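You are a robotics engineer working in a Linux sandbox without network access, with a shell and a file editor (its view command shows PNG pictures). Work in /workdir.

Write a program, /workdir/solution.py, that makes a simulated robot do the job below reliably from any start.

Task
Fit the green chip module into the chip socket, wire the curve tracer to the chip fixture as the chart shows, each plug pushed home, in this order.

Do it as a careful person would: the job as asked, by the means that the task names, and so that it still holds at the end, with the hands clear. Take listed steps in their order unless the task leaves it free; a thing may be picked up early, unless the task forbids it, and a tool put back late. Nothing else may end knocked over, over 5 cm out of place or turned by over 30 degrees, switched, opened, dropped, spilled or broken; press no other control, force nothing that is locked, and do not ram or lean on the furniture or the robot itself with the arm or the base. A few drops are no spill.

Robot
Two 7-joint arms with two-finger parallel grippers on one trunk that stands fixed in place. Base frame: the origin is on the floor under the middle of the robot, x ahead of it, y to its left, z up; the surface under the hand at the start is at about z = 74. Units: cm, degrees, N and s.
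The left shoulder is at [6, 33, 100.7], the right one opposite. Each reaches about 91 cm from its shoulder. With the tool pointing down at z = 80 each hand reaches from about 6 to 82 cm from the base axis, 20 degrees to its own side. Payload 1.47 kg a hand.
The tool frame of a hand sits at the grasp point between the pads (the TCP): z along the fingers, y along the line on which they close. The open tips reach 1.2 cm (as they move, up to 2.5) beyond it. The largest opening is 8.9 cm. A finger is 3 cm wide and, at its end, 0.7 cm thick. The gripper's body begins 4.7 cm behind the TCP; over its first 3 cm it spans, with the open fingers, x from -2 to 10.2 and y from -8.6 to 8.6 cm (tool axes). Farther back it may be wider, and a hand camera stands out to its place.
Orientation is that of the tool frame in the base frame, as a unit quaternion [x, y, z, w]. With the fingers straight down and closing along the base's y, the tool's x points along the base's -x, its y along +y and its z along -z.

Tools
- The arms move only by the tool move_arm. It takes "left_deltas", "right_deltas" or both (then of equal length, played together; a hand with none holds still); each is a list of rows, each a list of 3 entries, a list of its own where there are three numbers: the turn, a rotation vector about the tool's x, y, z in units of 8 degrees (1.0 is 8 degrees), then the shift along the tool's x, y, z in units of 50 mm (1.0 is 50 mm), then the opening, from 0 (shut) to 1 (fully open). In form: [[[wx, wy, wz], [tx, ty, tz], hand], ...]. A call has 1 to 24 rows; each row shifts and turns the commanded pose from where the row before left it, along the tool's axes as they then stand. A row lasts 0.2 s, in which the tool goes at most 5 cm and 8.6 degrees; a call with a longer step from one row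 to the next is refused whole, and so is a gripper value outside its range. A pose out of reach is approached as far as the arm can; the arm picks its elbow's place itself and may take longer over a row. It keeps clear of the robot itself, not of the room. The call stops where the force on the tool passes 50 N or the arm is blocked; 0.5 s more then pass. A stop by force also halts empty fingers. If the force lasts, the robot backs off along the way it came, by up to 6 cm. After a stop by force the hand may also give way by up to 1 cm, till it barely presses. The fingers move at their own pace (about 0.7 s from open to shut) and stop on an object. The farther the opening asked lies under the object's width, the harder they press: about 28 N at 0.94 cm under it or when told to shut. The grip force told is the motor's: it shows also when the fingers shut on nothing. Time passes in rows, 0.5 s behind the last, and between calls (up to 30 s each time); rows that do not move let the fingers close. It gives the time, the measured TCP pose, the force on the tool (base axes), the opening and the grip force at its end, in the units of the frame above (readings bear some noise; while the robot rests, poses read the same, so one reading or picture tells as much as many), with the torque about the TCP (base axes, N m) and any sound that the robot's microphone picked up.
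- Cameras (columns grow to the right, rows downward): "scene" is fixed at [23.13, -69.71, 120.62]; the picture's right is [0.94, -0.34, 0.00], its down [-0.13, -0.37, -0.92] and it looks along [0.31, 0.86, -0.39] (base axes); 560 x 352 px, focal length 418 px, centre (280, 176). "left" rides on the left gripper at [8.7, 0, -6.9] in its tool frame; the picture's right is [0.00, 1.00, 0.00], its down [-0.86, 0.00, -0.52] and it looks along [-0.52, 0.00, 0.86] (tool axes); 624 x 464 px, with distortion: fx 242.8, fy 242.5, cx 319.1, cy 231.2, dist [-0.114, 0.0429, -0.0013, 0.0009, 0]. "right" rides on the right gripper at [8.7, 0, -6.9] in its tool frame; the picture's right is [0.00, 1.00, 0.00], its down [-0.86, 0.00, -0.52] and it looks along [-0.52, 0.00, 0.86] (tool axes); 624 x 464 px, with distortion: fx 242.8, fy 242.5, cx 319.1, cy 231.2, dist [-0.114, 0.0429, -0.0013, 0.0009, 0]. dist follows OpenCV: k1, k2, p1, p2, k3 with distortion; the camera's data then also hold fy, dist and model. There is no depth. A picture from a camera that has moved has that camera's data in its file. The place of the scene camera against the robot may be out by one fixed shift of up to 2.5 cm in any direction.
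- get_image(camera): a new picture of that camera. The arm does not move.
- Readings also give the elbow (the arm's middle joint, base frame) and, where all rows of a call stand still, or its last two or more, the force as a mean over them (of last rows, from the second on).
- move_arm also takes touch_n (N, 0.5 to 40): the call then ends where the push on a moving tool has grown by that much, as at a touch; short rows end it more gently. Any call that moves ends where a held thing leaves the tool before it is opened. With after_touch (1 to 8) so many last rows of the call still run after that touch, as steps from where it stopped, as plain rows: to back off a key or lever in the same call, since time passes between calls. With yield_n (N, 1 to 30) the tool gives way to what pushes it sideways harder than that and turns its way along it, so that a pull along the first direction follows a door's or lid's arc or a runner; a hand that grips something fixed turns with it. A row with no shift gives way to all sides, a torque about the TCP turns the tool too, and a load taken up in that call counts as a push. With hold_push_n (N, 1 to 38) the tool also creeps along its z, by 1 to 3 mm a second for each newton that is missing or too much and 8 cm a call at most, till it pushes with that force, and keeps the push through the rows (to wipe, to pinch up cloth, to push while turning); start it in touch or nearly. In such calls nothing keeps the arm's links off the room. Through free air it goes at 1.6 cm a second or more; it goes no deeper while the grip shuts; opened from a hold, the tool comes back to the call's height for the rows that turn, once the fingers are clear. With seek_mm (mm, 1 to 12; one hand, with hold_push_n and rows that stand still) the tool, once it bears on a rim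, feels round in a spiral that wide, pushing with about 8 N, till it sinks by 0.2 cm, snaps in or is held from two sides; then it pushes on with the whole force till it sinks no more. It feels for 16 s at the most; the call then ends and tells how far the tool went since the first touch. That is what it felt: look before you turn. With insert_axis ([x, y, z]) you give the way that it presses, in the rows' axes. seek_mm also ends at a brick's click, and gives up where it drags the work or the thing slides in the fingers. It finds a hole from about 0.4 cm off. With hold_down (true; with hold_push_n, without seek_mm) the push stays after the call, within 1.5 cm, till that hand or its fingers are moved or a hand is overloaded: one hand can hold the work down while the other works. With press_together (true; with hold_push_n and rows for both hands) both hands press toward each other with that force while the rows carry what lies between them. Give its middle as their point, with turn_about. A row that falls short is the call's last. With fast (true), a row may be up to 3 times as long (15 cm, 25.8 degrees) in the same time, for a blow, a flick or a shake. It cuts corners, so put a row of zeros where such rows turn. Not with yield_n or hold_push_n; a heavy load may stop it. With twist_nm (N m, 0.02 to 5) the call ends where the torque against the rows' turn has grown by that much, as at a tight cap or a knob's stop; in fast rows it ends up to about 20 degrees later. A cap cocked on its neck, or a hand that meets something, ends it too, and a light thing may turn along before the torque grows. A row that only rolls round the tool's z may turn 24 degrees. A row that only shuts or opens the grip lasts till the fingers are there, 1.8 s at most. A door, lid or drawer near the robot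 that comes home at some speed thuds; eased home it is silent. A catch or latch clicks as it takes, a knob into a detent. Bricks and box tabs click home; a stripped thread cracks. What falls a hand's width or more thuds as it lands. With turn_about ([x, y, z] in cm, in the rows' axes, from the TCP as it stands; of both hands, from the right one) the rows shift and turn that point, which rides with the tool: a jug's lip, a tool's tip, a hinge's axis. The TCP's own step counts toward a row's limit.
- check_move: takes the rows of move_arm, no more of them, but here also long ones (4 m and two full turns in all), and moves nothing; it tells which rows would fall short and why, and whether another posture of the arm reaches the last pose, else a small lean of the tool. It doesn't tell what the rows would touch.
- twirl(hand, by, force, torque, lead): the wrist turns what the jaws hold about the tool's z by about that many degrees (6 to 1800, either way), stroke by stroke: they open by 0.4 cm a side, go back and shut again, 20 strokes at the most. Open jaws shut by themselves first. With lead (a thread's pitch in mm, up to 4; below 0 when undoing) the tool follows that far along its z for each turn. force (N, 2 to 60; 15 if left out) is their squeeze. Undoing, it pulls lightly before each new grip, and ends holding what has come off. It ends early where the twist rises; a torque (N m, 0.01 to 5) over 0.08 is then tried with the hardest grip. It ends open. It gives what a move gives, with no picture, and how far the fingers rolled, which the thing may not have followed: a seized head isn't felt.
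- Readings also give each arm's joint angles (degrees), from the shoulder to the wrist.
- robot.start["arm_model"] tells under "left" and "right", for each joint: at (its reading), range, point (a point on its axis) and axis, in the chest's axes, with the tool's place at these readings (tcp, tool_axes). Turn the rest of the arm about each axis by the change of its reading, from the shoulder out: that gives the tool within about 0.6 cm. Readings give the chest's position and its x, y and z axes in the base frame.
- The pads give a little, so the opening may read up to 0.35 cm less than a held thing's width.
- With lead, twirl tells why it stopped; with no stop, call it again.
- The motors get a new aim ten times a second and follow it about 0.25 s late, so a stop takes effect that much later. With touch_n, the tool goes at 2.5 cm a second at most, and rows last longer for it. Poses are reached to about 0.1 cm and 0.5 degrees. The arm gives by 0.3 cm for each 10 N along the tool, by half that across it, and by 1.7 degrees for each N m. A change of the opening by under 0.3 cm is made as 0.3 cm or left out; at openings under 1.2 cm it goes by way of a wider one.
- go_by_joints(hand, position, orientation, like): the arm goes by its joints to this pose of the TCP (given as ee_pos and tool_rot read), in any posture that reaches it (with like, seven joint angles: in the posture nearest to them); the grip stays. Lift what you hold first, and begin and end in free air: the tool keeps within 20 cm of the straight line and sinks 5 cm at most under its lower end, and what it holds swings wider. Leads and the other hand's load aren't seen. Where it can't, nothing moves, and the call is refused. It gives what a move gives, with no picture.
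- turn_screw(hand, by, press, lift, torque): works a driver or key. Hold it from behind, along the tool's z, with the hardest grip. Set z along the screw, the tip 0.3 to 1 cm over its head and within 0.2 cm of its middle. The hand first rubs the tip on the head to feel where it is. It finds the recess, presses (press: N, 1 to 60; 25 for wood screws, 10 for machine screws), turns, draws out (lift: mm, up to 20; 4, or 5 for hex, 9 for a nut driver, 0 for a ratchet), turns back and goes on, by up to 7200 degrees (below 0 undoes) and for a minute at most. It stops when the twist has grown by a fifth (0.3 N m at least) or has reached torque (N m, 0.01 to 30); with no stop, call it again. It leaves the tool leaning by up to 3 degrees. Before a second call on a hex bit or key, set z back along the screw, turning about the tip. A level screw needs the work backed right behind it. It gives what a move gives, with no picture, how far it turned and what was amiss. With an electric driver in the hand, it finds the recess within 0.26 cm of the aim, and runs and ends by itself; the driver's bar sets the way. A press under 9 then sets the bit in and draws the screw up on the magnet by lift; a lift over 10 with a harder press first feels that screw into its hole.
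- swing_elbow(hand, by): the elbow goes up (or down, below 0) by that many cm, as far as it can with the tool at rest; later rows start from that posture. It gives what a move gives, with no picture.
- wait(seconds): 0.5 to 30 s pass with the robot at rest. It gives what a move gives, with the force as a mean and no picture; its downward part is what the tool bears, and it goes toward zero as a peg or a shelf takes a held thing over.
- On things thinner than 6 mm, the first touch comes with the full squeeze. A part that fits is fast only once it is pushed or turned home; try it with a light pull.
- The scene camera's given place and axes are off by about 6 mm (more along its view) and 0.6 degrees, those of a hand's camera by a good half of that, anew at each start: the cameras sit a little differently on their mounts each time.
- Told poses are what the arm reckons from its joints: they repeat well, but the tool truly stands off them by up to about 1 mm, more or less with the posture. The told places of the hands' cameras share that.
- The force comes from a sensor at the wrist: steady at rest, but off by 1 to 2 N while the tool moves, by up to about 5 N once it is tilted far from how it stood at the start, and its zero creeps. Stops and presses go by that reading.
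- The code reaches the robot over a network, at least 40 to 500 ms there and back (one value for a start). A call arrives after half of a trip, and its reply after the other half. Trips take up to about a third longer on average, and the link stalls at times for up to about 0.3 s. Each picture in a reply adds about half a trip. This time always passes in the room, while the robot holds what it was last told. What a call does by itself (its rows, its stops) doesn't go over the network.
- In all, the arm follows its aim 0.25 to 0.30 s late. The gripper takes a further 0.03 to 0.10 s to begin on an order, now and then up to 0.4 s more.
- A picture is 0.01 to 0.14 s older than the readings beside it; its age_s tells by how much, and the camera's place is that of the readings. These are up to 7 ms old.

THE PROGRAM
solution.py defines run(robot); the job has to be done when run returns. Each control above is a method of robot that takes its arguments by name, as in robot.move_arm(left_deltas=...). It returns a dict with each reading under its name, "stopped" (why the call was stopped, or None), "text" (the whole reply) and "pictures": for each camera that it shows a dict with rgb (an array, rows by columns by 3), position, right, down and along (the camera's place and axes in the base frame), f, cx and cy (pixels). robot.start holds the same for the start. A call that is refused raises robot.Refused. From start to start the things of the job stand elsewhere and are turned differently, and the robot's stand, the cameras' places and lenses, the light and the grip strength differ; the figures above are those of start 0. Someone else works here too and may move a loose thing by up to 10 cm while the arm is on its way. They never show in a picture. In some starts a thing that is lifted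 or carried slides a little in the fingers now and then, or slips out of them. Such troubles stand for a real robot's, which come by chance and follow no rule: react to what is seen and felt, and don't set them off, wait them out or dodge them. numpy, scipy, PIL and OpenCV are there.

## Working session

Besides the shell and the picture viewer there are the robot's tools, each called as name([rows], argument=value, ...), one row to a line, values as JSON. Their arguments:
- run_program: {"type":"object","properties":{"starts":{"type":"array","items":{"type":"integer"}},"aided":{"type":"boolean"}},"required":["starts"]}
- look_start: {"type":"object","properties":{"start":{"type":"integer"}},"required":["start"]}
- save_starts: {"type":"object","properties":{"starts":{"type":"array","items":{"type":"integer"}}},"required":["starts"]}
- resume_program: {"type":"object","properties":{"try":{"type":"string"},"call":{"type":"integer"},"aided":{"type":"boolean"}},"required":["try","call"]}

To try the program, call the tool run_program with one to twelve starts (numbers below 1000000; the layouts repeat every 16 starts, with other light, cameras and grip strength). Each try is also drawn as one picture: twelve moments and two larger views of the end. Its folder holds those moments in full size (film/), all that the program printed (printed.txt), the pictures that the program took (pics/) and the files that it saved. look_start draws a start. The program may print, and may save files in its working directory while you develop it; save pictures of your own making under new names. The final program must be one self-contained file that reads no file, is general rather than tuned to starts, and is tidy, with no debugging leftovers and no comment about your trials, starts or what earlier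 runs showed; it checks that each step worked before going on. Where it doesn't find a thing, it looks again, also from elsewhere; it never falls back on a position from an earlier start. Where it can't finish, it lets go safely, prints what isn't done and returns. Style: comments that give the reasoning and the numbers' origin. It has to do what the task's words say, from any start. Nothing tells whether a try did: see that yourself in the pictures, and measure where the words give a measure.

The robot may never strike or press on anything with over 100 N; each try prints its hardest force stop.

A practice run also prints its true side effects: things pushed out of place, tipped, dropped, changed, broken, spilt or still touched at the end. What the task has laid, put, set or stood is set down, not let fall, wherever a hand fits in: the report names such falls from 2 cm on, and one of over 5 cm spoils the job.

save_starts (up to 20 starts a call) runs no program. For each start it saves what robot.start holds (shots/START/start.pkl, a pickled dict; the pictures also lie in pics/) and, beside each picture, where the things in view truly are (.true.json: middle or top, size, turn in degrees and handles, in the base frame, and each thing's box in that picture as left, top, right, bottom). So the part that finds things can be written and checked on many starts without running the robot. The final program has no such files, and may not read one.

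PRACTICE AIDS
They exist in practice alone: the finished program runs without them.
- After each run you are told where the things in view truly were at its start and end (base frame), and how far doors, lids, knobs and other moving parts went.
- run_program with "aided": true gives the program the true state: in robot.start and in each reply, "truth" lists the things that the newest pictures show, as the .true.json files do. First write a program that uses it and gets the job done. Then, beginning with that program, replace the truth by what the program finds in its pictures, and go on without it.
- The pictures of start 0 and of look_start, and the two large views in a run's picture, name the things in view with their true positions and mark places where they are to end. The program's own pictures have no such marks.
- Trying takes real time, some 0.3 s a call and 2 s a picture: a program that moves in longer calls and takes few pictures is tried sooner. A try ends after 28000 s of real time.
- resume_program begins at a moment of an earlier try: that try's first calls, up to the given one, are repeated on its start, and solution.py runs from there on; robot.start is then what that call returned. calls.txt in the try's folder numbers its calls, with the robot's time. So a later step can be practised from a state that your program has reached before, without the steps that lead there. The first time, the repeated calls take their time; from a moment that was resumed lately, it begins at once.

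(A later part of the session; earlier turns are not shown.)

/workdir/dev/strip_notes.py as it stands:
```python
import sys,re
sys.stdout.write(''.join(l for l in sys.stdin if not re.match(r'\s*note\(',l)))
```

run_program(starts=[48,49,50,51,53,55,56,57,58,60,62,63], aided=true)

```text
start 48: the program ran to its end; ended at 531 s after 354 calls; force stops 0; side effects: none; picture: runs/013_start48/film.png
truly, at the start (base frame, cm): green chip module middle [64.9, -23.2, 74.9], turned -63.0 degrees; chip socket top [62.2, -0.3, 82.2], turned -86.0 degrees; blue test lead middle [36.0, 7.6, 74.2]; blue test plug middle [36.1, 34.6, 74.6], turned 0.0 degrees; blue test plug middle [35.8, -19.5, 74.6], turned 179.0 degrees; red test lead middle [41.4, 22.1, 74.2]; red test plug middle [39.4, 49.1, 74.6], turned -176.0 degrees; red test plug middle [43.6, -4.8, 74.6], turned 5.0 degrees; green test lead middle [56.0, 22.0, 74.2]; green test plug middle [57.9, 48.4, 74.6], turned 178.0 degrees; green test plug middle [53.4, -4.0, 74.6], turned 14.0 degrees; black test lead middle [51.6, 10.0, 74.2]; black test plug middle [51.8, 37.0, 74.6], turned 168.0 degrees; black test plug middle [51.7, -17.1, 74.6], turned 19.0 degrees; yellow test lead middle [55.4, 15.0, 74.3]; yellow test plug middle [55.2, 42.1, 74.6], turned 177.0 degrees
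truly, at the end (base frame, cm): green chip module middle [62.2, -0.3, 83.1], turned 94.0 degrees; chip socket top [62.2, -0.3, 82.2], turned -86.0 degrees; blue test lead middle [45.9, 9.5, 76.1]; blue test plug middle [59.0, 24.3, 78.2], turned -89.0 degrees; blue test plug middle [57.5, -5.6, 78.2], turned -87.0 degrees; red test lead middle [45.6, 22.1, 75.7]; red test plug middle [58.9, 36.9, 78.2], turned 87.0 degrees; red test plug middle [56.7, 7.6, 78.2], turned -87.0 degrees; green test lead middle [49.8, 9.0, 75.5]; green test plug middle [59.0, 28.5, 78.2], turned -87.0 degrees; green test plug middle [58.1, -12.2, 78.2], turned -86.0 degrees; black test lead middle [45.1, 7.2, 75.8]; black test plug middle [59.1, 20.1, 78.2], turned -89.0 degrees; black test plug middle [57.3, -2.3, 78.2], turned -85.0 degrees; yellow test lead middle [46.7, 15.8, 75.7]; yellow test plug middle [59.0, 32.7, 78.2], turned -89.0 degrees
Chart: red to jack 2, yellow to jack 3, green to jack 8, blue to jack 6, black to jack 5
Done. {4: 'black', 3: 'blue', 1: 'yellow', 2: 'green', 0: 'red'} {1: 'red', 2: 'yellow', 7: 'green', 5: 'blue', 4: 'black'}

start 49: the program ran to its end; ended at 717 s after 404 calls; force stops 0; side effects: none; picture: runs/013_start49/film.png
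truly, at the start (base frame, cm): green chip module middle [45.3, -36.5, 74.9], turned 54.0 degrees; chip socket top [57.3, -10.0, 82.2], turned -92.0 degrees; blue test lead middle [37.7, 13.0, 74.3]; blue test plug middle [35.1, 39.8, 74.6], turned 11.0 degrees; blue test plug middle [39.9, -14.0, 74.6], turned -165.0 degrees; red test lead middle [33.0, 4.5, 74.2]; red test plug middle [34.8, 31.5, 74.6], turned 179.0 degrees; red test plug middle [30.7, -22.4, 74.6], turned -4.0 degrees; green test lead middle [40.0, -2.7, 74.2]; green test plug middle [41.8, 24.3, 74.6], turned 175.0 degrees; green test plug middle [38.3, -29.7, 74.6], turned -2.0 degrees; black test lead middle [48.9, -8.1, 74.2]; black test plug middle [45.7, 18.8, 74.6], turned 165.0 degrees; black test plug middle [52.4, -34.9, 74.6], turned 147.0 degrees; yellow test lead middle [49.1, 12.9, 74.2]; yellow test plug middle [47.7, 39.9, 74.6], turned 5.0 degrees
truly, at the end (base frame, cm): green chip module middle [57.3, -9.9, 83.1], turned 89.0 degrees; chip socket top [57.3, -10.0, 82.2], turned -92.0 degrees; blue test lead middle [40.6, 0.4, 75.8]; blue test plug middle [54.0, 14.3, 78.2], turned 73.0 degrees; blue test plug middle [52.3, -14.8, 78.2], turned -94.0 degrees; red test lead middle [40.9, 12.9, 75.7]; red test plug middle [54.4, 26.9, 78.2], turned -86.0 degrees; red test plug middle [52.6, -1.6, 78.2], turned -93.0 degrees; green test lead middle [43.3, -0.9, 76.0]; green test plug middle [54.4, 18.5, 78.2], turned -88.0 degrees; green test plug middle [51.9, -21.3, 78.2], turned -94.0 degrees; black test lead middle [40.7, -3.3, 75.7]; black test plug middle [54.4, 10.1, 78.2], turned -89.0 degrees; black test plug middle [52.4, -11.5, 78.2], turned -91.0 degrees; yellow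 test lead middle [42.4, 7.9, 76.0]; yellow test plug middle [54.4, 22.7, 78.2], turned -89.0 degrees
Chart: red to jack 2, yellow to jack 3, green to jack 8, blue to jack 6, black to jack 5
Done. {4: 'black', 2: 'green', 3: 'blue', 1: 'yellow', 0: 'red'} {1: 'red', 2: 'yellow', 7: 'green', 5: 'blue', 4: 'black'}

start 50: the program ran to its end; ended at 673 s after 428 calls; force stops 0; side effects: none; picture: runs/013_start50/film.png
truly, at the start (base frame, cm): green chip module middle [44.0, -26.9, 74.9], turned 145.0 degrees; chip socket top [63.9, -2.2, 82.2], turned -90.0 degrees; blue test lead middle [46.3, 24.0, 74.2]; blue test plug middle [47.1, 51.0, 74.6], turned -5.0 degrees; blue test plug middle [43.8, -2.9, 74.6], turned 175.0 degrees; red test lead middle [39.1, 14.1, 74.2]; red test plug middle [36.0, 41.0, 74.6], turned -174.0 degrees; red test plug middle [42.4, -12.8, 74.6], turned 7.0 degrees; green test lead middle [45.1, 11.6, 74.3]; green test plug middle [45.3, 37.9, 74.6], turned -17.0 degrees; green test plug middle [45.7, -15.3, 74.6], turned 179.0 degrees; black test lead middle [51.3, 10.5, 74.2]; black test plug middle [51.8, 37.5, 74.6], turned 172.0 degrees; black test plug middle [50.7, -16.5, 74.6], turned 39.0 degrees; yellow test lead middle [58.8, 3.1, 74.2]; yellow test plug middle [56.9, 30.1, 74.6], turned 47.0 degrees
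truly, at the end (base frame, cm): green chip module middle [64.2, -2.0, 83.1], turned -91.0 degrees; chip socket top [64.1, -2.1, 82.2], turned -91.0 degrees; blue test lead middle [47.0, 9.2, 75.8]; blue test plug middle [59.1, 24.2, 78.2], turned -88.0 degrees; blue test plug middle [59.0, -6.9, 78.2], turned -92.0 degrees; red test lead middle [47.0, 21.3, 75.7]; red test plug middle [59.1, 36.8, 78.2], turned 88.0 degrees; red test plug middle [59.3, 6.2, 78.2], turned -92.0 degrees; green test lead middle [50.2, 8.0, 75.6]; green test plug middle [59.0, 28.4, 78.2], turned 88.0 degrees; green test plug middle [58.9, -13.5, 78.2], turned 91.0 degrees; black test lead middle [48.7, 6.1, 75.7]; black test plug middle [59.2, 20.0, 78.2], turned -88.0 degrees; black test plug middle [59.2, -3.7, 78.2], turned -91.0 degrees; yellow test lead middle [48.6, 14.7, 75.9]; yellow test plug middle [59.0, 32.6, 78.2], turned -88.0 degrees
Chart: red to jack 2, yellow to jack 3, green to jack 8, blue to jack 6, black to jack 5
Done. {1: 'yellow', 4: 'black', 2: 'green', 3: 'blue', 0: 'red'} {1: 'red', 2: 'yellow', 7: 'green', 5: 'blue', 4: 'black'}

start 51: the program ran to its end; ended at 1667 s after 1048 calls; force stops 1, the hardest at 50 N; side effects: none; picture: runs/013_start51/film.png
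truly, at the start (base frame, cm): green chip module middle [60.3, -32.2, 74.9], turned 6.0 degrees; chip socket top [62.0, -14.6, 82.3], turned -92.0 degrees; blue test lead middle [38.1, 6.7, 74.2]; blue test plug middle [37.0, 33.7, 74.6], turned 3.0 degrees; blue test plug middle [39.0, -20.3, 74.6], turned -178.0 degrees; red test lead middle [50.9, 7.2, 74.3]; red test plug middle [47.9, 33.5, 74.6], turned -5.0 degrees; red test plug middle [53.0, -19.2, 74.6], turned 179.0 degrees; green test lead middle [49.8, -10.1, 74.3]; green test plug middle [45.5, 15.8, 74.6], turned -7.0 degrees; green test plug middle [54.3, -36.5, 74.6], turned -170.0 degrees; black test lead middle [50.3, -1.9, 74.2]; black test plug middle [51.7, 25.1, 74.6], turned -174.0 degrees; black test plug middle [48.5, -28.8, 74.6], turned 4.0 degrees; yellow test lead middle [60.0, -14.0, 74.2]; yellow test plug middle [56.5, 12.9, 74.6], turned 52.0 degrees
truly, at the end (base frame, cm): green chip module middle [63.9, -14.2, 83.2], turned 82.0 degrees; chip socket top [63.9, -14.3, 82.2], turned -98.0 degrees; blue test lead middle [46.2, -3.9, 75.8]; blue test plug middle [59.9, 8.8, 78.2], turned -86.0 degrees; blue test plug middle [58.3, -18.5, 78.3], turned -98.0 degrees; red test lead middle [47.4, 7.2, 75.7]; red test plug middle [59.3, 21.4, 78.2], turned -81.0 degrees; red test plug middle [60.0, -5.4, 78.3], turned 24.0 degrees; green test lead middle [48.2, -5.8, 75.8]; green test plug middle [59.7, 13.0, 78.2], turned -85.0 degrees; green test plug middle [57.4, -25.0, 78.3], turned -98.0 degrees; black test lead middle [47.5, -7.3, 75.8]; black test plug middle [60.1, 4.6, 78.2], turned -85.0 degrees; black test plug middle [58.8, -15.2, 78.3], turned -97.0 degrees; yellow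 test lead middle [55.5, -25.0, 74.3]; yellow test plug middle [51.4, -1.8, 74.6], turned 31.0 degrees
Chart: red to jack 2, yellow to jack 3, green to jack 8, blue to jack 6, black to jack 5
Trouble: the yellow plug would not go into the curve tracer
Trouble: the yellow plug would not go into the chip fixture
Done. {2: 'green', 4: 'black', 3: 'blue', 0: 'red'} {1: 'red', 7: 'green', 5: 'blue', 4: 'black'}

start 53: the program ran to its end; ended at 954 s after 543 calls; force stops 0; side effects: none; picture: runs/013_start53/film.png
truly, at the start (base frame, cm): green chip module middle [43.6, -23.3, 74.9], turned 41.0 degrees; chip socket top [56.5, 2.8, 82.2], turned -92.0 degrees; blue test lead middle [38.0, 28.1, 74.2]; blue test plug middle [43.2, 54.6, 74.6], turned -11.0 degrees; blue test plug middle [32.7, 1.6, 74.6], turned 168.0 degrees; red test lead middle [33.7, 15.1, 74.2]; red test plug middle [36.5, 42.0, 74.6], turned 174.0 degrees; red test plug middle [31.1, -11.8, 74.6], turned -5.0 degrees; green test lead middle [45.3, 8.5, 74.3]; green test plug middle [41.8, 34.9, 74.6], turned 176.0 degrees; green test plug middle [49.3, -18.1, 74.6], turned 8.0 degrees; black test lead middle [43.4, 17.3, 74.2]; black test plug middle [46.0, 44.1, 74.6], turned 170.0 degrees; black test plug middle [41.0, -9.6, 74.6], turned 31.0 degrees; yellow test lead middle [51.8, 26.1, 74.2]; yellow test plug middle [54.6, 53.0, 74.6], turned 2.0 degrees
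truly, at the end (base frame, cm): green chip module middle [56.6, 2.8, 83.1], turned 88.0 degrees; chip socket top [56.5, 2.7, 82.2], turned -92.0 degrees; blue test lead middle [37.7, 25.4, 75.2]; blue test plug middle [55.0, 29.6, 78.2], turned -92.0 degrees; blue test plug middle [33.8, 3.1, 74.6], turned -176.0 degrees; red test lead middle [37.1, 28.3, 75.0]; red test plug middle [55.5, 42.1, 78.2], turned 86.0 degrees; red test plug middle [32.4, 3.6, 74.6], turned -179.0 degrees; green test lead middle [44.9, 13.6, 75.5]; green test plug middle [55.2, 33.8, 78.2], turned 85.0 degrees; green test plug middle [51.3, -8.7, 78.2], turned 145.0 degrees; black test lead middle [40.3, 15.3, 76.0]; black test plug middle [54.8, 25.4, 78.2], turned -91.0 degrees; black test plug middle [51.5, 1.2, 78.2], turned -91.0 degrees; yellow test lead middle [43.4, 21.4, 76.0]; yellow test plug middle [55.4, 38.0, 78.2], turned -79.0 degrees
Chart: red to jack 2, yellow to jack 3, green to jack 8, blue to jack 6, black to jack 5
Trouble: the red plug would not go into the chip fixture
Trouble: the blue plug would not go into the chip fixture
Done. {2: 'green', 4: 'black', 3: 'blue', 1: 'yellow', 0: 'red'} {2: 'yellow', 7: 'green', 4: 'black'}

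start 55: the program ran to its end; ended at 542 s after 380 calls; force stops 0; side effects: none; picture: runs/013_start55/film.png
truly, at the start (base frame, cm): green chip module middle [63.1, -33.6, 74.9], turned -43.0 degrees; chip socket top [63.1, -7.1, 82.2], turned -91.0 degrees; blue test lead middle [38.0, 4.9, 74.2]; blue test plug middle [37.7, 32.0, 74.6], turned 0.0 degrees; blue test plug middle [38.2, -22.1, 74.6], turned 180.0 degrees; red test lead middle [39.6, 13.5, 74.2]; red test plug middle [38.2, 40.5, 74.6], turned -177.0 degrees; red test plug middle [41.1, -13.5, 74.6], turned 4.0 degrees; green test lead middle [45.1, 4.0, 74.2]; green test plug middle [45.3, 31.0, 74.6], turned 179.0 degrees; green test plug middle [45.0, -23.0, 74.6], turned 2.0 degrees; black test lead middle [51.2, 12.3, 74.2]; black test plug middle [51.6, 39.4, 74.6], turned 172.0 degrees; black test plug middle [50.8, -14.7, 74.6], turned 41.0 degrees; yellow test lead middle [54.2, 4.9, 74.2]; yellow test plug middle [56.9, 31.8, 74.6], turned -2.0 degrees
truly, at the end (base frame, cm): green chip module middle [63.0, -7.1, 83.1], turned 89.0 degrees; chip socket top [63.1, -7.1, 82.2], turned -91.0 degrees; blue test lead middle [46.5, 3.4, 75.8]; blue test plug middle [59.0, 19.3, 78.2], turned -84.0 degrees; blue test plug middle [58.1, -11.9, 78.2], turned -93.0 degrees; red test lead middle [46.5, 16.9, 75.7]; red test plug middle [59.0, 31.9, 78.2], turned -86.0 degrees; red test plug middle [58.4, 1.3, 78.2], turned -92.0 degrees; green test lead middle [49.7, 3.0, 76.1]; green test plug middle [59.1, 23.5, 78.2], turned 88.0 degrees; green test plug middle [58.0, -18.5, 78.2], turned -94.0 degrees; black test lead middle [47.4, 3.1, 75.9]; black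 test plug middle [59.1, 15.1, 78.2], turned -89.0 degrees; black test plug middle [58.1, -8.6, 78.2], turned -91.0 degrees; yellow test lead middle [47.2, 11.2, 75.7]; yellow test plug middle [58.9, 27.7, 78.2], turned -88.0 degrees
Chart: red to jack 2, yellow to jack 3, green to jack 8, blue to jack 6, black to jack 5
Done. {3: 'blue', 2: 'green', 4: 'black', 1: 'yellow', 0: 'red'} {1: 'red', 2: 'yellow', 7: 'green', 5: 'blue', 4: 'black'}

start 56: the program ran to its end; ended at 786 s after 433 calls; force stops 1, the hardest at 50 N; side effects: none; picture: runs/013_start56/film.png
truly, at the start (base frame, cm): green chip module middle [46.5, -37.1, 74.9], turned -67.0 degrees; chip socket top [67.0, -11.2, 82.2], turned -93.0 degrees; blue test lead middle [51.9, 13.2, 74.3]; blue test plug middle [55.2, 40.0, 74.6], turned -5.0 degrees; blue test plug middle [47.1, -13.4, 74.6], turned 171.0 degrees; red test lead middle [45.1, 14.1, 74.2]; red test plug middle [44.5, 41.1, 74.6], turned -179.0 degrees; red test plug middle [45.8, -12.9, 74.6], turned 0.0 degrees; green test lead middle [48.7, 3.6, 74.2]; green test plug middle [46.4, 30.6, 74.6], turned -177.0 degrees; green test plug middle [51.0, -23.3, 74.6], turned 8.0 degrees; black test lead middle [54.0, -5.4, 74.2]; black test plug middle [53.9, 21.6, 74.6], turned 170.0 degrees; black test plug middle [54.2, -32.5, 74.6], turned 53.0 degrees; yellow test lead middle [59.2, -0.5, 74.2]; yellow test plug middle [58.8, 26.5, 74.6], turned 5.0 degrees
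truly, at the end (base frame, cm): green chip module middle [67.5, -11.3, 83.1], turned 89.0 degrees; chip socket top [67.6, -11.3, 82.2], turned -91.0 degrees; blue test lead middle [52.0, -0.9, 76.0]; blue test plug middle [64.3, 14.2, 78.2], turned -88.0 degrees; blue test plug middle [62.0, -16.1, 78.2], turned -91.0 degrees; red test lead middle [50.9, 12.3, 75.9]; red test plug middle [64.0, 26.8, 78.2], turned -86.0 degrees; red test plug middle [62.6, -2.9, 78.2], turned -92.0 degrees; green test lead middle [53.8, -1.6, 76.5]; green test plug middle [64.2, 18.3, 78.2], turned -86.0 degrees; green test plug middle [62.5, -22.7, 78.2], turned -109.0 degrees; black test lead middle [50.6, -3.5, 75.7]; black test plug middle [64.2, 10.0, 78.2], turned -88.0 degrees; black test plug middle [62.5, -12.8, 78.2], turned -90.0 degrees; yellow test lead middle [51.0, 7.4, 75.6]; yellow test plug middle [64.0, 22.6, 78.2], turned -87.0 degrees
Chart: red to jack 2, yellow to jack 3, green to jack 8, blue to jack 6, black to jack 5
Done. {4: 'black', 1: 'yellow', 3: 'blue', 2: 'green', 0: 'red'} {1: 'red', 2: 'yellow', 7: 'green', 5: 'blue', 4: 'black'}

start 57: the program ran to its end; ended at 588 s after 426 calls; force stops 0; side effects: none; picture: runs/013_start57/film.png
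truly, at the start (base frame, cm): green chip module middle [47.4, -39.4, 74.9], turned 44.0 degrees; chip socket top [56.9, -12.3, 82.2], turned -88.0 degrees; blue test lead middle [34.1, 3.1, 74.2]; blue test plug middle [33.7, 30.2, 74.6], turned 1.0 degrees; blue test plug middle [34.4, -23.9, 74.6], turned -179.0 degrees; red test lead middle [40.0, 10.6, 74.2]; red test plug middle [45.1, 37.1, 74.6], turned 169.0 degrees; red test plug middle [35.1, -15.6, 74.6], turned -2.0 degrees; green test lead middle [39.6, 4.5, 74.3]; green test plug middle [38.4, 31.4, 74.6], turned -178.0 degrees; green test plug middle [40.3, -22.5, 74.6], turned 2.0 degrees; black test lead middle [45.1, -1.6, 74.2]; black test plug middle [44.3, 25.4, 74.6], turned 172.0 degrees; black test plug middle [45.9, -28.6, 74.6], turned 54.0 degrees; yellow test lead middle [50.8, 3.1, 74.2]; yellow test plug middle [51.3, 30.1, 74.6], turned 3.0 degrees
truly, at the end (base frame, cm): green chip module middle [57.0, -12.3, 83.1], turned 93.0 degrees; chip socket top [56.9, -12.3, 82.2], turned -88.0 degrees; blue test lead middle [41.4, -1.8, 76.0]; blue test plug middle [55.0, 13.7, 78.2], turned -85.0 degrees; blue test plug middle [52.2, -17.4, 78.2], turned -88.0 degrees; red test lead middle [41.1, 10.9, 75.8]; red test plug middle [54.7, 26.3, 78.2], turned -85.0 degrees; red test plug middle [51.7, -4.2, 78.2], turned -89.0 degrees; green test lead middle [44.7, -2.7, 76.5]; green test plug middle [55.2, 17.9, 78.2], turned -62.0 degrees; green test plug middle [52.5, -24.0, 78.2], turned 93.0 degrees; black test lead middle [40.7, -2.8, 75.8]; black test plug middle [55.6, 9.5, 78.2], turned -86.0 degrees; black test plug middle [52.1, -14.1, 78.2], turned -87.0 degrees; yellow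 test lead middle [41.4, 6.3, 75.5]; yellow test plug middle [55.0, 22.1, 78.2], turned -84.0 degrees
Chart: red to jack 2, yellow to jack 3, green to jack 8, blue to jack 6, black to jack 5
Done. {4: 'black', 3: 'blue', 2: 'green', 1: 'yellow', 0: 'red'} {1: 'red', 2: 'yellow', 7: 'green', 5: 'blue', 4: 'black'}

start 58: the program ran to its end; ended at 2736 s after 1440 calls; force stops 15, the hardest at 70 N; side effects: none; picture: runs/013_start58/film.png
truly, at the start (base frame, cm): green chip module middle [58.7, -25.3, 74.9], turned -64.0 degrees; chip socket top [68.0, -2.0, 82.2], turned -87.0 degrees; blue test lead middle [43.0, 11.8, 74.2]; blue test plug middle [43.7, 38.8, 74.6], turned -1.0 degrees; blue test plug middle [42.1, -15.3, 74.6], turned 178.0 degrees; red test lead middle [46.5, 22.5, 74.2]; red test plug middle [47.4, 49.6, 74.6], turned 178.0 degrees; red test plug middle [45.9, -4.5, 74.6], turned -1.0 degrees; green test lead middle [48.4, 10.2, 74.2]; green test plug middle [50.6, 37.1, 74.6], turned 175.0 degrees; green test plug middle [46.4, -16.8, 74.6], turned -2.0 degrees; black test lead middle [61.1, 2.2, 74.2]; black test plug middle [55.2, 27.8, 74.6], turned 2.0 degrees; black test plug middle [65.9, -24.1, 74.6], turned -169.0 degrees; yellow test lead middle [57.3, 18.9, 74.3]; yellow test plug middle [56.9, 45.7, 74.6], turned -178.0 degrees
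truly, at the end (base frame, cm): green chip module middle [70.0, -1.3, 83.1], turned 85.0 degrees; chip socket top [70.0, -1.3, 82.2], turned -95.0 degrees; blue test lead middle [54.4, 11.6, 75.8]; blue test plug middle [67.6, 25.7, 78.2], turned -101.0 degrees; blue test plug middle [64.7, -5.9, 78.2], turned -95.0 degrees; red test lead middle [56.6, 24.9, 76.4]; red test plug middle [70.4, 38.0, 78.2], turned 73.0 degrees; red test plug middle [65.6, 7.3, 78.2], turned -96.0 degrees; green test lead middle [57.7, 9.7, 76.2]; green test plug middle [68.6, 29.8, 78.2], turned -34.0 degrees; green test plug middle [64.1, -12.4, 78.2], turned -96.0 degrees; black test lead middle [55.4, 7.0, 75.5]; black test plug middle [67.0, 21.5, 78.2], turned -95.0 degrees; black test plug middle [64.9, -2.6, 78.2], turned -94.0 degrees; yellow test lead middle [57.4, 19.1, 74.9]; yellow test plug middle [62.0, 43.1, 74.6], turned 147.0 degrees
Chart: red to jack 2, yellow to jack 3, green to jack 8, blue to jack 6, black to jack 5
Trouble: no loose black plug was found
Trouble: the green plug would not go into the curve tracer
Trouble: the yellow plug would not go into the curve tracer
Done. {3: 'blue', 0: 'red'} {1: 'red', 2: 'yellow', 7: 'green', 5: 'blue', 4: 'black'}

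start 60: the program ran to its end; ended at 667 s after 434 calls; force stops 0; side effects: none; picture: runs/013_start60/film.png
truly, at the start (base frame, cm): green chip module middle [51.3, -20.0, 74.9], turned 8.0 degrees; chip socket top [52.8, -1.5, 82.2], turned -88.0 degrees; blue test lead middle [31.1, 26.5, 74.2]; blue test plug middle [31.0, 53.3, 74.6], turned -3.0 degrees; blue test plug middle [29.0, -0.1, 74.6], turned 172.0 degrees; red test lead middle [28.3, 9.0, 74.3]; red test plug middle [32.4, 35.4, 74.7], turned -20.0 degrees; red test plug middle [26.7, -17.9, 74.6], turned 174.0 degrees; green test lead middle [41.6, 3.2, 74.3]; green test plug middle [41.4, 29.6, 74.6], turned 172.0 degrees; green test plug middle [40.3, -23.3, 74.6], turned 3.0 degrees; black test lead middle [36.1, 16.9, 74.3]; black test plug middle [32.3, 43.4, 74.6], turned 13.0 degrees; black test plug middle [41.8, -9.0, 74.6], turned -167.0 degrees; yellow test lead middle [41.0, 12.6, 74.2]; yellow test plug middle [44.2, 39.3, 74.6], turned -3.0 degrees
truly, at the end (base frame, cm): green chip module middle [53.4, -1.5, 83.1], turned 95.0 degrees; chip socket top [53.4, -1.5, 82.2], turned -85.0 degrees; blue test lead middle [36.9, 8.4, 75.8]; blue test plug middle [49.1, 24.3, 78.2], turned -88.0 degrees; blue test plug middle [48.9, -6.8, 78.2], turned -87.0 degrees; red test lead middle [36.4, 21.5, 75.8]; red test plug middle [49.0, 36.9, 78.2], turned 76.0 degrees; red test plug middle [47.9, 6.3, 78.2], turned -86.0 degrees; green test lead middle [40.1, 7.8, 75.5]; green test plug middle [49.0, 28.5, 78.2], turned 87.0 degrees; green test plug middle [48.6, -13.4, 78.2], turned -90.0 degrees; black test lead middle [35.7, 8.9, 75.9]; black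 test plug middle [49.0, 20.1, 78.2], turned -89.0 degrees; black test plug middle [48.7, -3.5, 78.2], turned -86.0 degrees; yellow test lead middle [36.3, 17.4, 75.6]; yellow test plug middle [49.0, 32.7, 78.2], turned -88.0 degrees
Chart: red to jack 2, yellow to jack 3, green to jack 8, blue to jack 6, black to jack 5
Done. {2: 'green', 4: 'black', 1: 'yellow', 3: 'blue', 0: 'red'} {1: 'red', 2: 'yellow', 7: 'green', 5: 'blue', 4: 'black'}

start 62: the program ran to its end; ended at 1562 s after 1031 calls; force stops 0; side effects: none; picture: runs/013_start62/film.png
truly, at the start (base frame, cm): green chip module middle [36.3, -11.9, 74.9], turned -76.0 degrees; chip socket top [61.9, 4.3, 82.3], turned -89.0 degrees; blue test lead middle [42.0, 31.1, 74.3]; blue test plug middle [46.8, 57.6, 74.6], turned -9.0 degrees; blue test plug middle [37.4, 4.5, 74.6], turned 169.0 degrees; red test lead middle [42.0, 11.1, 74.2]; red test plug middle [40.6, 38.0, 74.6], turned 12.0 degrees; red test plug middle [41.1, -15.9, 74.6], turned 178.0 degrees; green test lead middle [51.5, 8.1, 74.2]; green test plug middle [47.9, 34.9, 74.6], turned -174.0 degrees; green test plug middle [55.1, -18.7, 74.6], turned 10.0 degrees; black test lead middle [47.4, 21.3, 74.2]; black test plug middle [46.8, 48.4, 74.6], turned 171.0 degrees; black test plug middle [47.9, -5.7, 74.6], turned 55.0 degrees; yellow test lead middle [61.6, 11.2, 74.2]; yellow test plug middle [57.1, 37.9, 74.6], turned 10.0 degrees
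truly, at the end (base frame, cm): green chip module middle [61.8, 4.7, 83.2], turned 79.0 degrees; chip socket top [61.7, 4.7, 82.3], turned -101.0 degrees; blue test lead middle [45.6, 17.7, 75.9]; blue test plug middle [60.0, 29.1, 78.2], turned -88.0 degrees; blue test plug middle [55.8, 0.8, 78.3], turned -101.0 degrees; red test lead middle [46.3, 28.3, 75.7]; red test plug middle [59.7, 41.7, 78.2], turned -84.0 degrees; red test plug middle [58.3, 13.8, 78.3], turned -100.0 degrees; green test lead middle [47.0, 15.1, 75.8]; green test plug middle [59.4, 33.2, 78.2], turned 83.0 degrees; green test plug middle [54.5, -5.6, 78.3], turned -100.0 degrees; black test lead middle [46.8, 14.3, 76.0]; black test plug middle [60.1, 24.9, 78.2], turned -89.0 degrees; black test plug middle [56.6, 4.1, 78.3], turned -101.0 degrees; yellow test lead middle [57.7, 1.0, 74.3]; yellow test plug middle [58.9, 25.6, 74.6], turned 26.0 degrees
Chart: red to jack 2, yellow to jack 3, green to jack 8, blue to jack 6, black to jack 5
Trouble: the yellow plug would not go into the curve tracer
Trouble: the yellow plug would not go into the chip fixture
Done. {2: 'green', 4: 'black', 3: 'blue', 0: 'red'} {1: 'red', 7: 'green', 5: 'blue', 4: 'black'}

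start 63: the program ran to its end; ended at 95 s after 61 calls; force stops 0; side effects: none; picture: runs/013_start63/film.png
truly, at the start (base frame, cm): green chip module middle [71.0, -16.1, 74.9], turned -44.0 degrees; chip socket top [67.8, 4.1, 82.2], turned -94.0 degrees; blue test lead middle [43.1, 14.8, 74.2]; blue test plug middle [44.3, 41.8, 74.6], turned -2.0 degrees; blue test plug middle [41.7, -12.2, 74.6], turned 177.0 degrees; red test lead middle [54.9, 8.0, 74.2]; red test plug middle [53.3, 35.0, 74.6], turned -177.0 degrees; red test plug middle [56.8, -19.0, 74.6], turned 4.0 degrees; green test lead middle [48.7, 15.3, 74.2]; green test plug middle [50.2, 42.3, 74.6], turned 176.0 degrees; green test plug middle [47.3, -11.8, 74.6], turned -1.0 degrees; black test lead middle [59.7, 8.9, 74.2]; black test plug middle [57.4, 35.8, 74.6], turned 177.0 degrees; black test plug middle [62.1, -18.1, 74.6], turned 53.0 degrees; yellow test lead middle [56.6, 20.2, 74.2]; yellow test plug middle [53.7, 47.1, 74.6], turned 11.0 degrees
truly, at the end (base frame, cm): green chip module middle [69.1, 0.4, 82.9], turned 65.0 degrees; chip socket top [67.8, 4.1, 82.2], turned -94.0 degrees; blue test lead middle [43.1, 14.8, 74.2]; blue test plug middle [44.3, 41.8, 74.6], turned -2.0 degrees; blue test plug middle [41.7, -12.2, 74.6], turned 177.0 degrees; red test lead middle [54.9, 8.0, 74.2]; red test plug middle [53.3, 35.0, 74.6], turned -177.0 degrees; red test plug middle [56.8, -19.0, 74.6], turned 4.0 degrees; green test lead middle [48.7, 15.3, 74.2]; green test plug middle [50.2, 42.3, 74.6], turned 176.0 degrees; green test plug middle [47.3, -11.8, 74.6], turned -1.0 degrees; black test lead middle [59.7, 8.9, 74.2]; black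 test plug middle [57.4, 35.8, 74.6], turned 177.0 degrees; black test plug middle [62.1, -18.1, 74.6], turned 53.0 degrees; yellow test lead middle [56.6, 20.2, 74.2]; yellow test plug middle [53.7, 47.1, 74.6], turned 11.0 degrees
Chart: red to jack 2, yellow to jack 3, green to jack 8, blue to jack 6, black to jack 5
Not finished: the chip module was not found
```

```bash
cd /workdir; ls; cat lg; cat pv; cat build.sh; wc -l src/*.py
```

```text
__pycache__
build.sh
dev
lg
mont.py
pics
pv
runs
shots
solution.py
src
start0
v
#!/bin/bash
# lg run start from to
sed -E "s/(left|right) joints allow a turn about the tool's z of: \[[^]]*\]( \| )?//; s/np.float64//g; s/\/connect\/wire//; s/array//g" runs/$1_start$2/log.txt | sed -n "${3:-1},${4:-9999}p" | cut -c1-${W:-230}
#!/usr/bin/env python3
# pv run start n n n ... -> v/p.png (raw pictures)
import sys,pickle,cv2,numpy as np,os
run,s=int(sys.argv[1]),int(sys.argv[2]); ims=[]
for n in sys.argv[3:]:
    d=pickle.load(open(f'/workdir/runs/{run:03d}_start{s}/p{int(n):03d}.pkl','rb')); im=cv2.imdecode(d['pic']['png'],1)[:400]
    cv2.putText(im,n,(5,20),0,0.7,(255,0,255),2); ims.append(im)
c=int(os.environ.get('C',2 if len(ims)<5 else 3))
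while len(ims)%c: ims.append(ims[0]*0)
cv2.imwrite('/workdir/v/p.png',np.vstack([np.hstack(ims[i:i+c]) for i in range(0,len(ims),c)]))
#!/bin/bash
# build.sh [dev [experiment.py]]  -> solution.py
cd /workdir
if [ "$1" = dev ]; then cat src/[0-9]*.py dev/hook.py $2 > solution.py; else cat src/[0-9]*.py | python3 dev/strip_notes.py > solution.py; fi
python3 -m py_compile solution.py && wc -l solution.py
  126 src/10_geometry.py
  207 src/20_boxes.py
  243 src/30_things.py
  149 src/40_hand.py
  692 src/50_job.py
 1417 total
```

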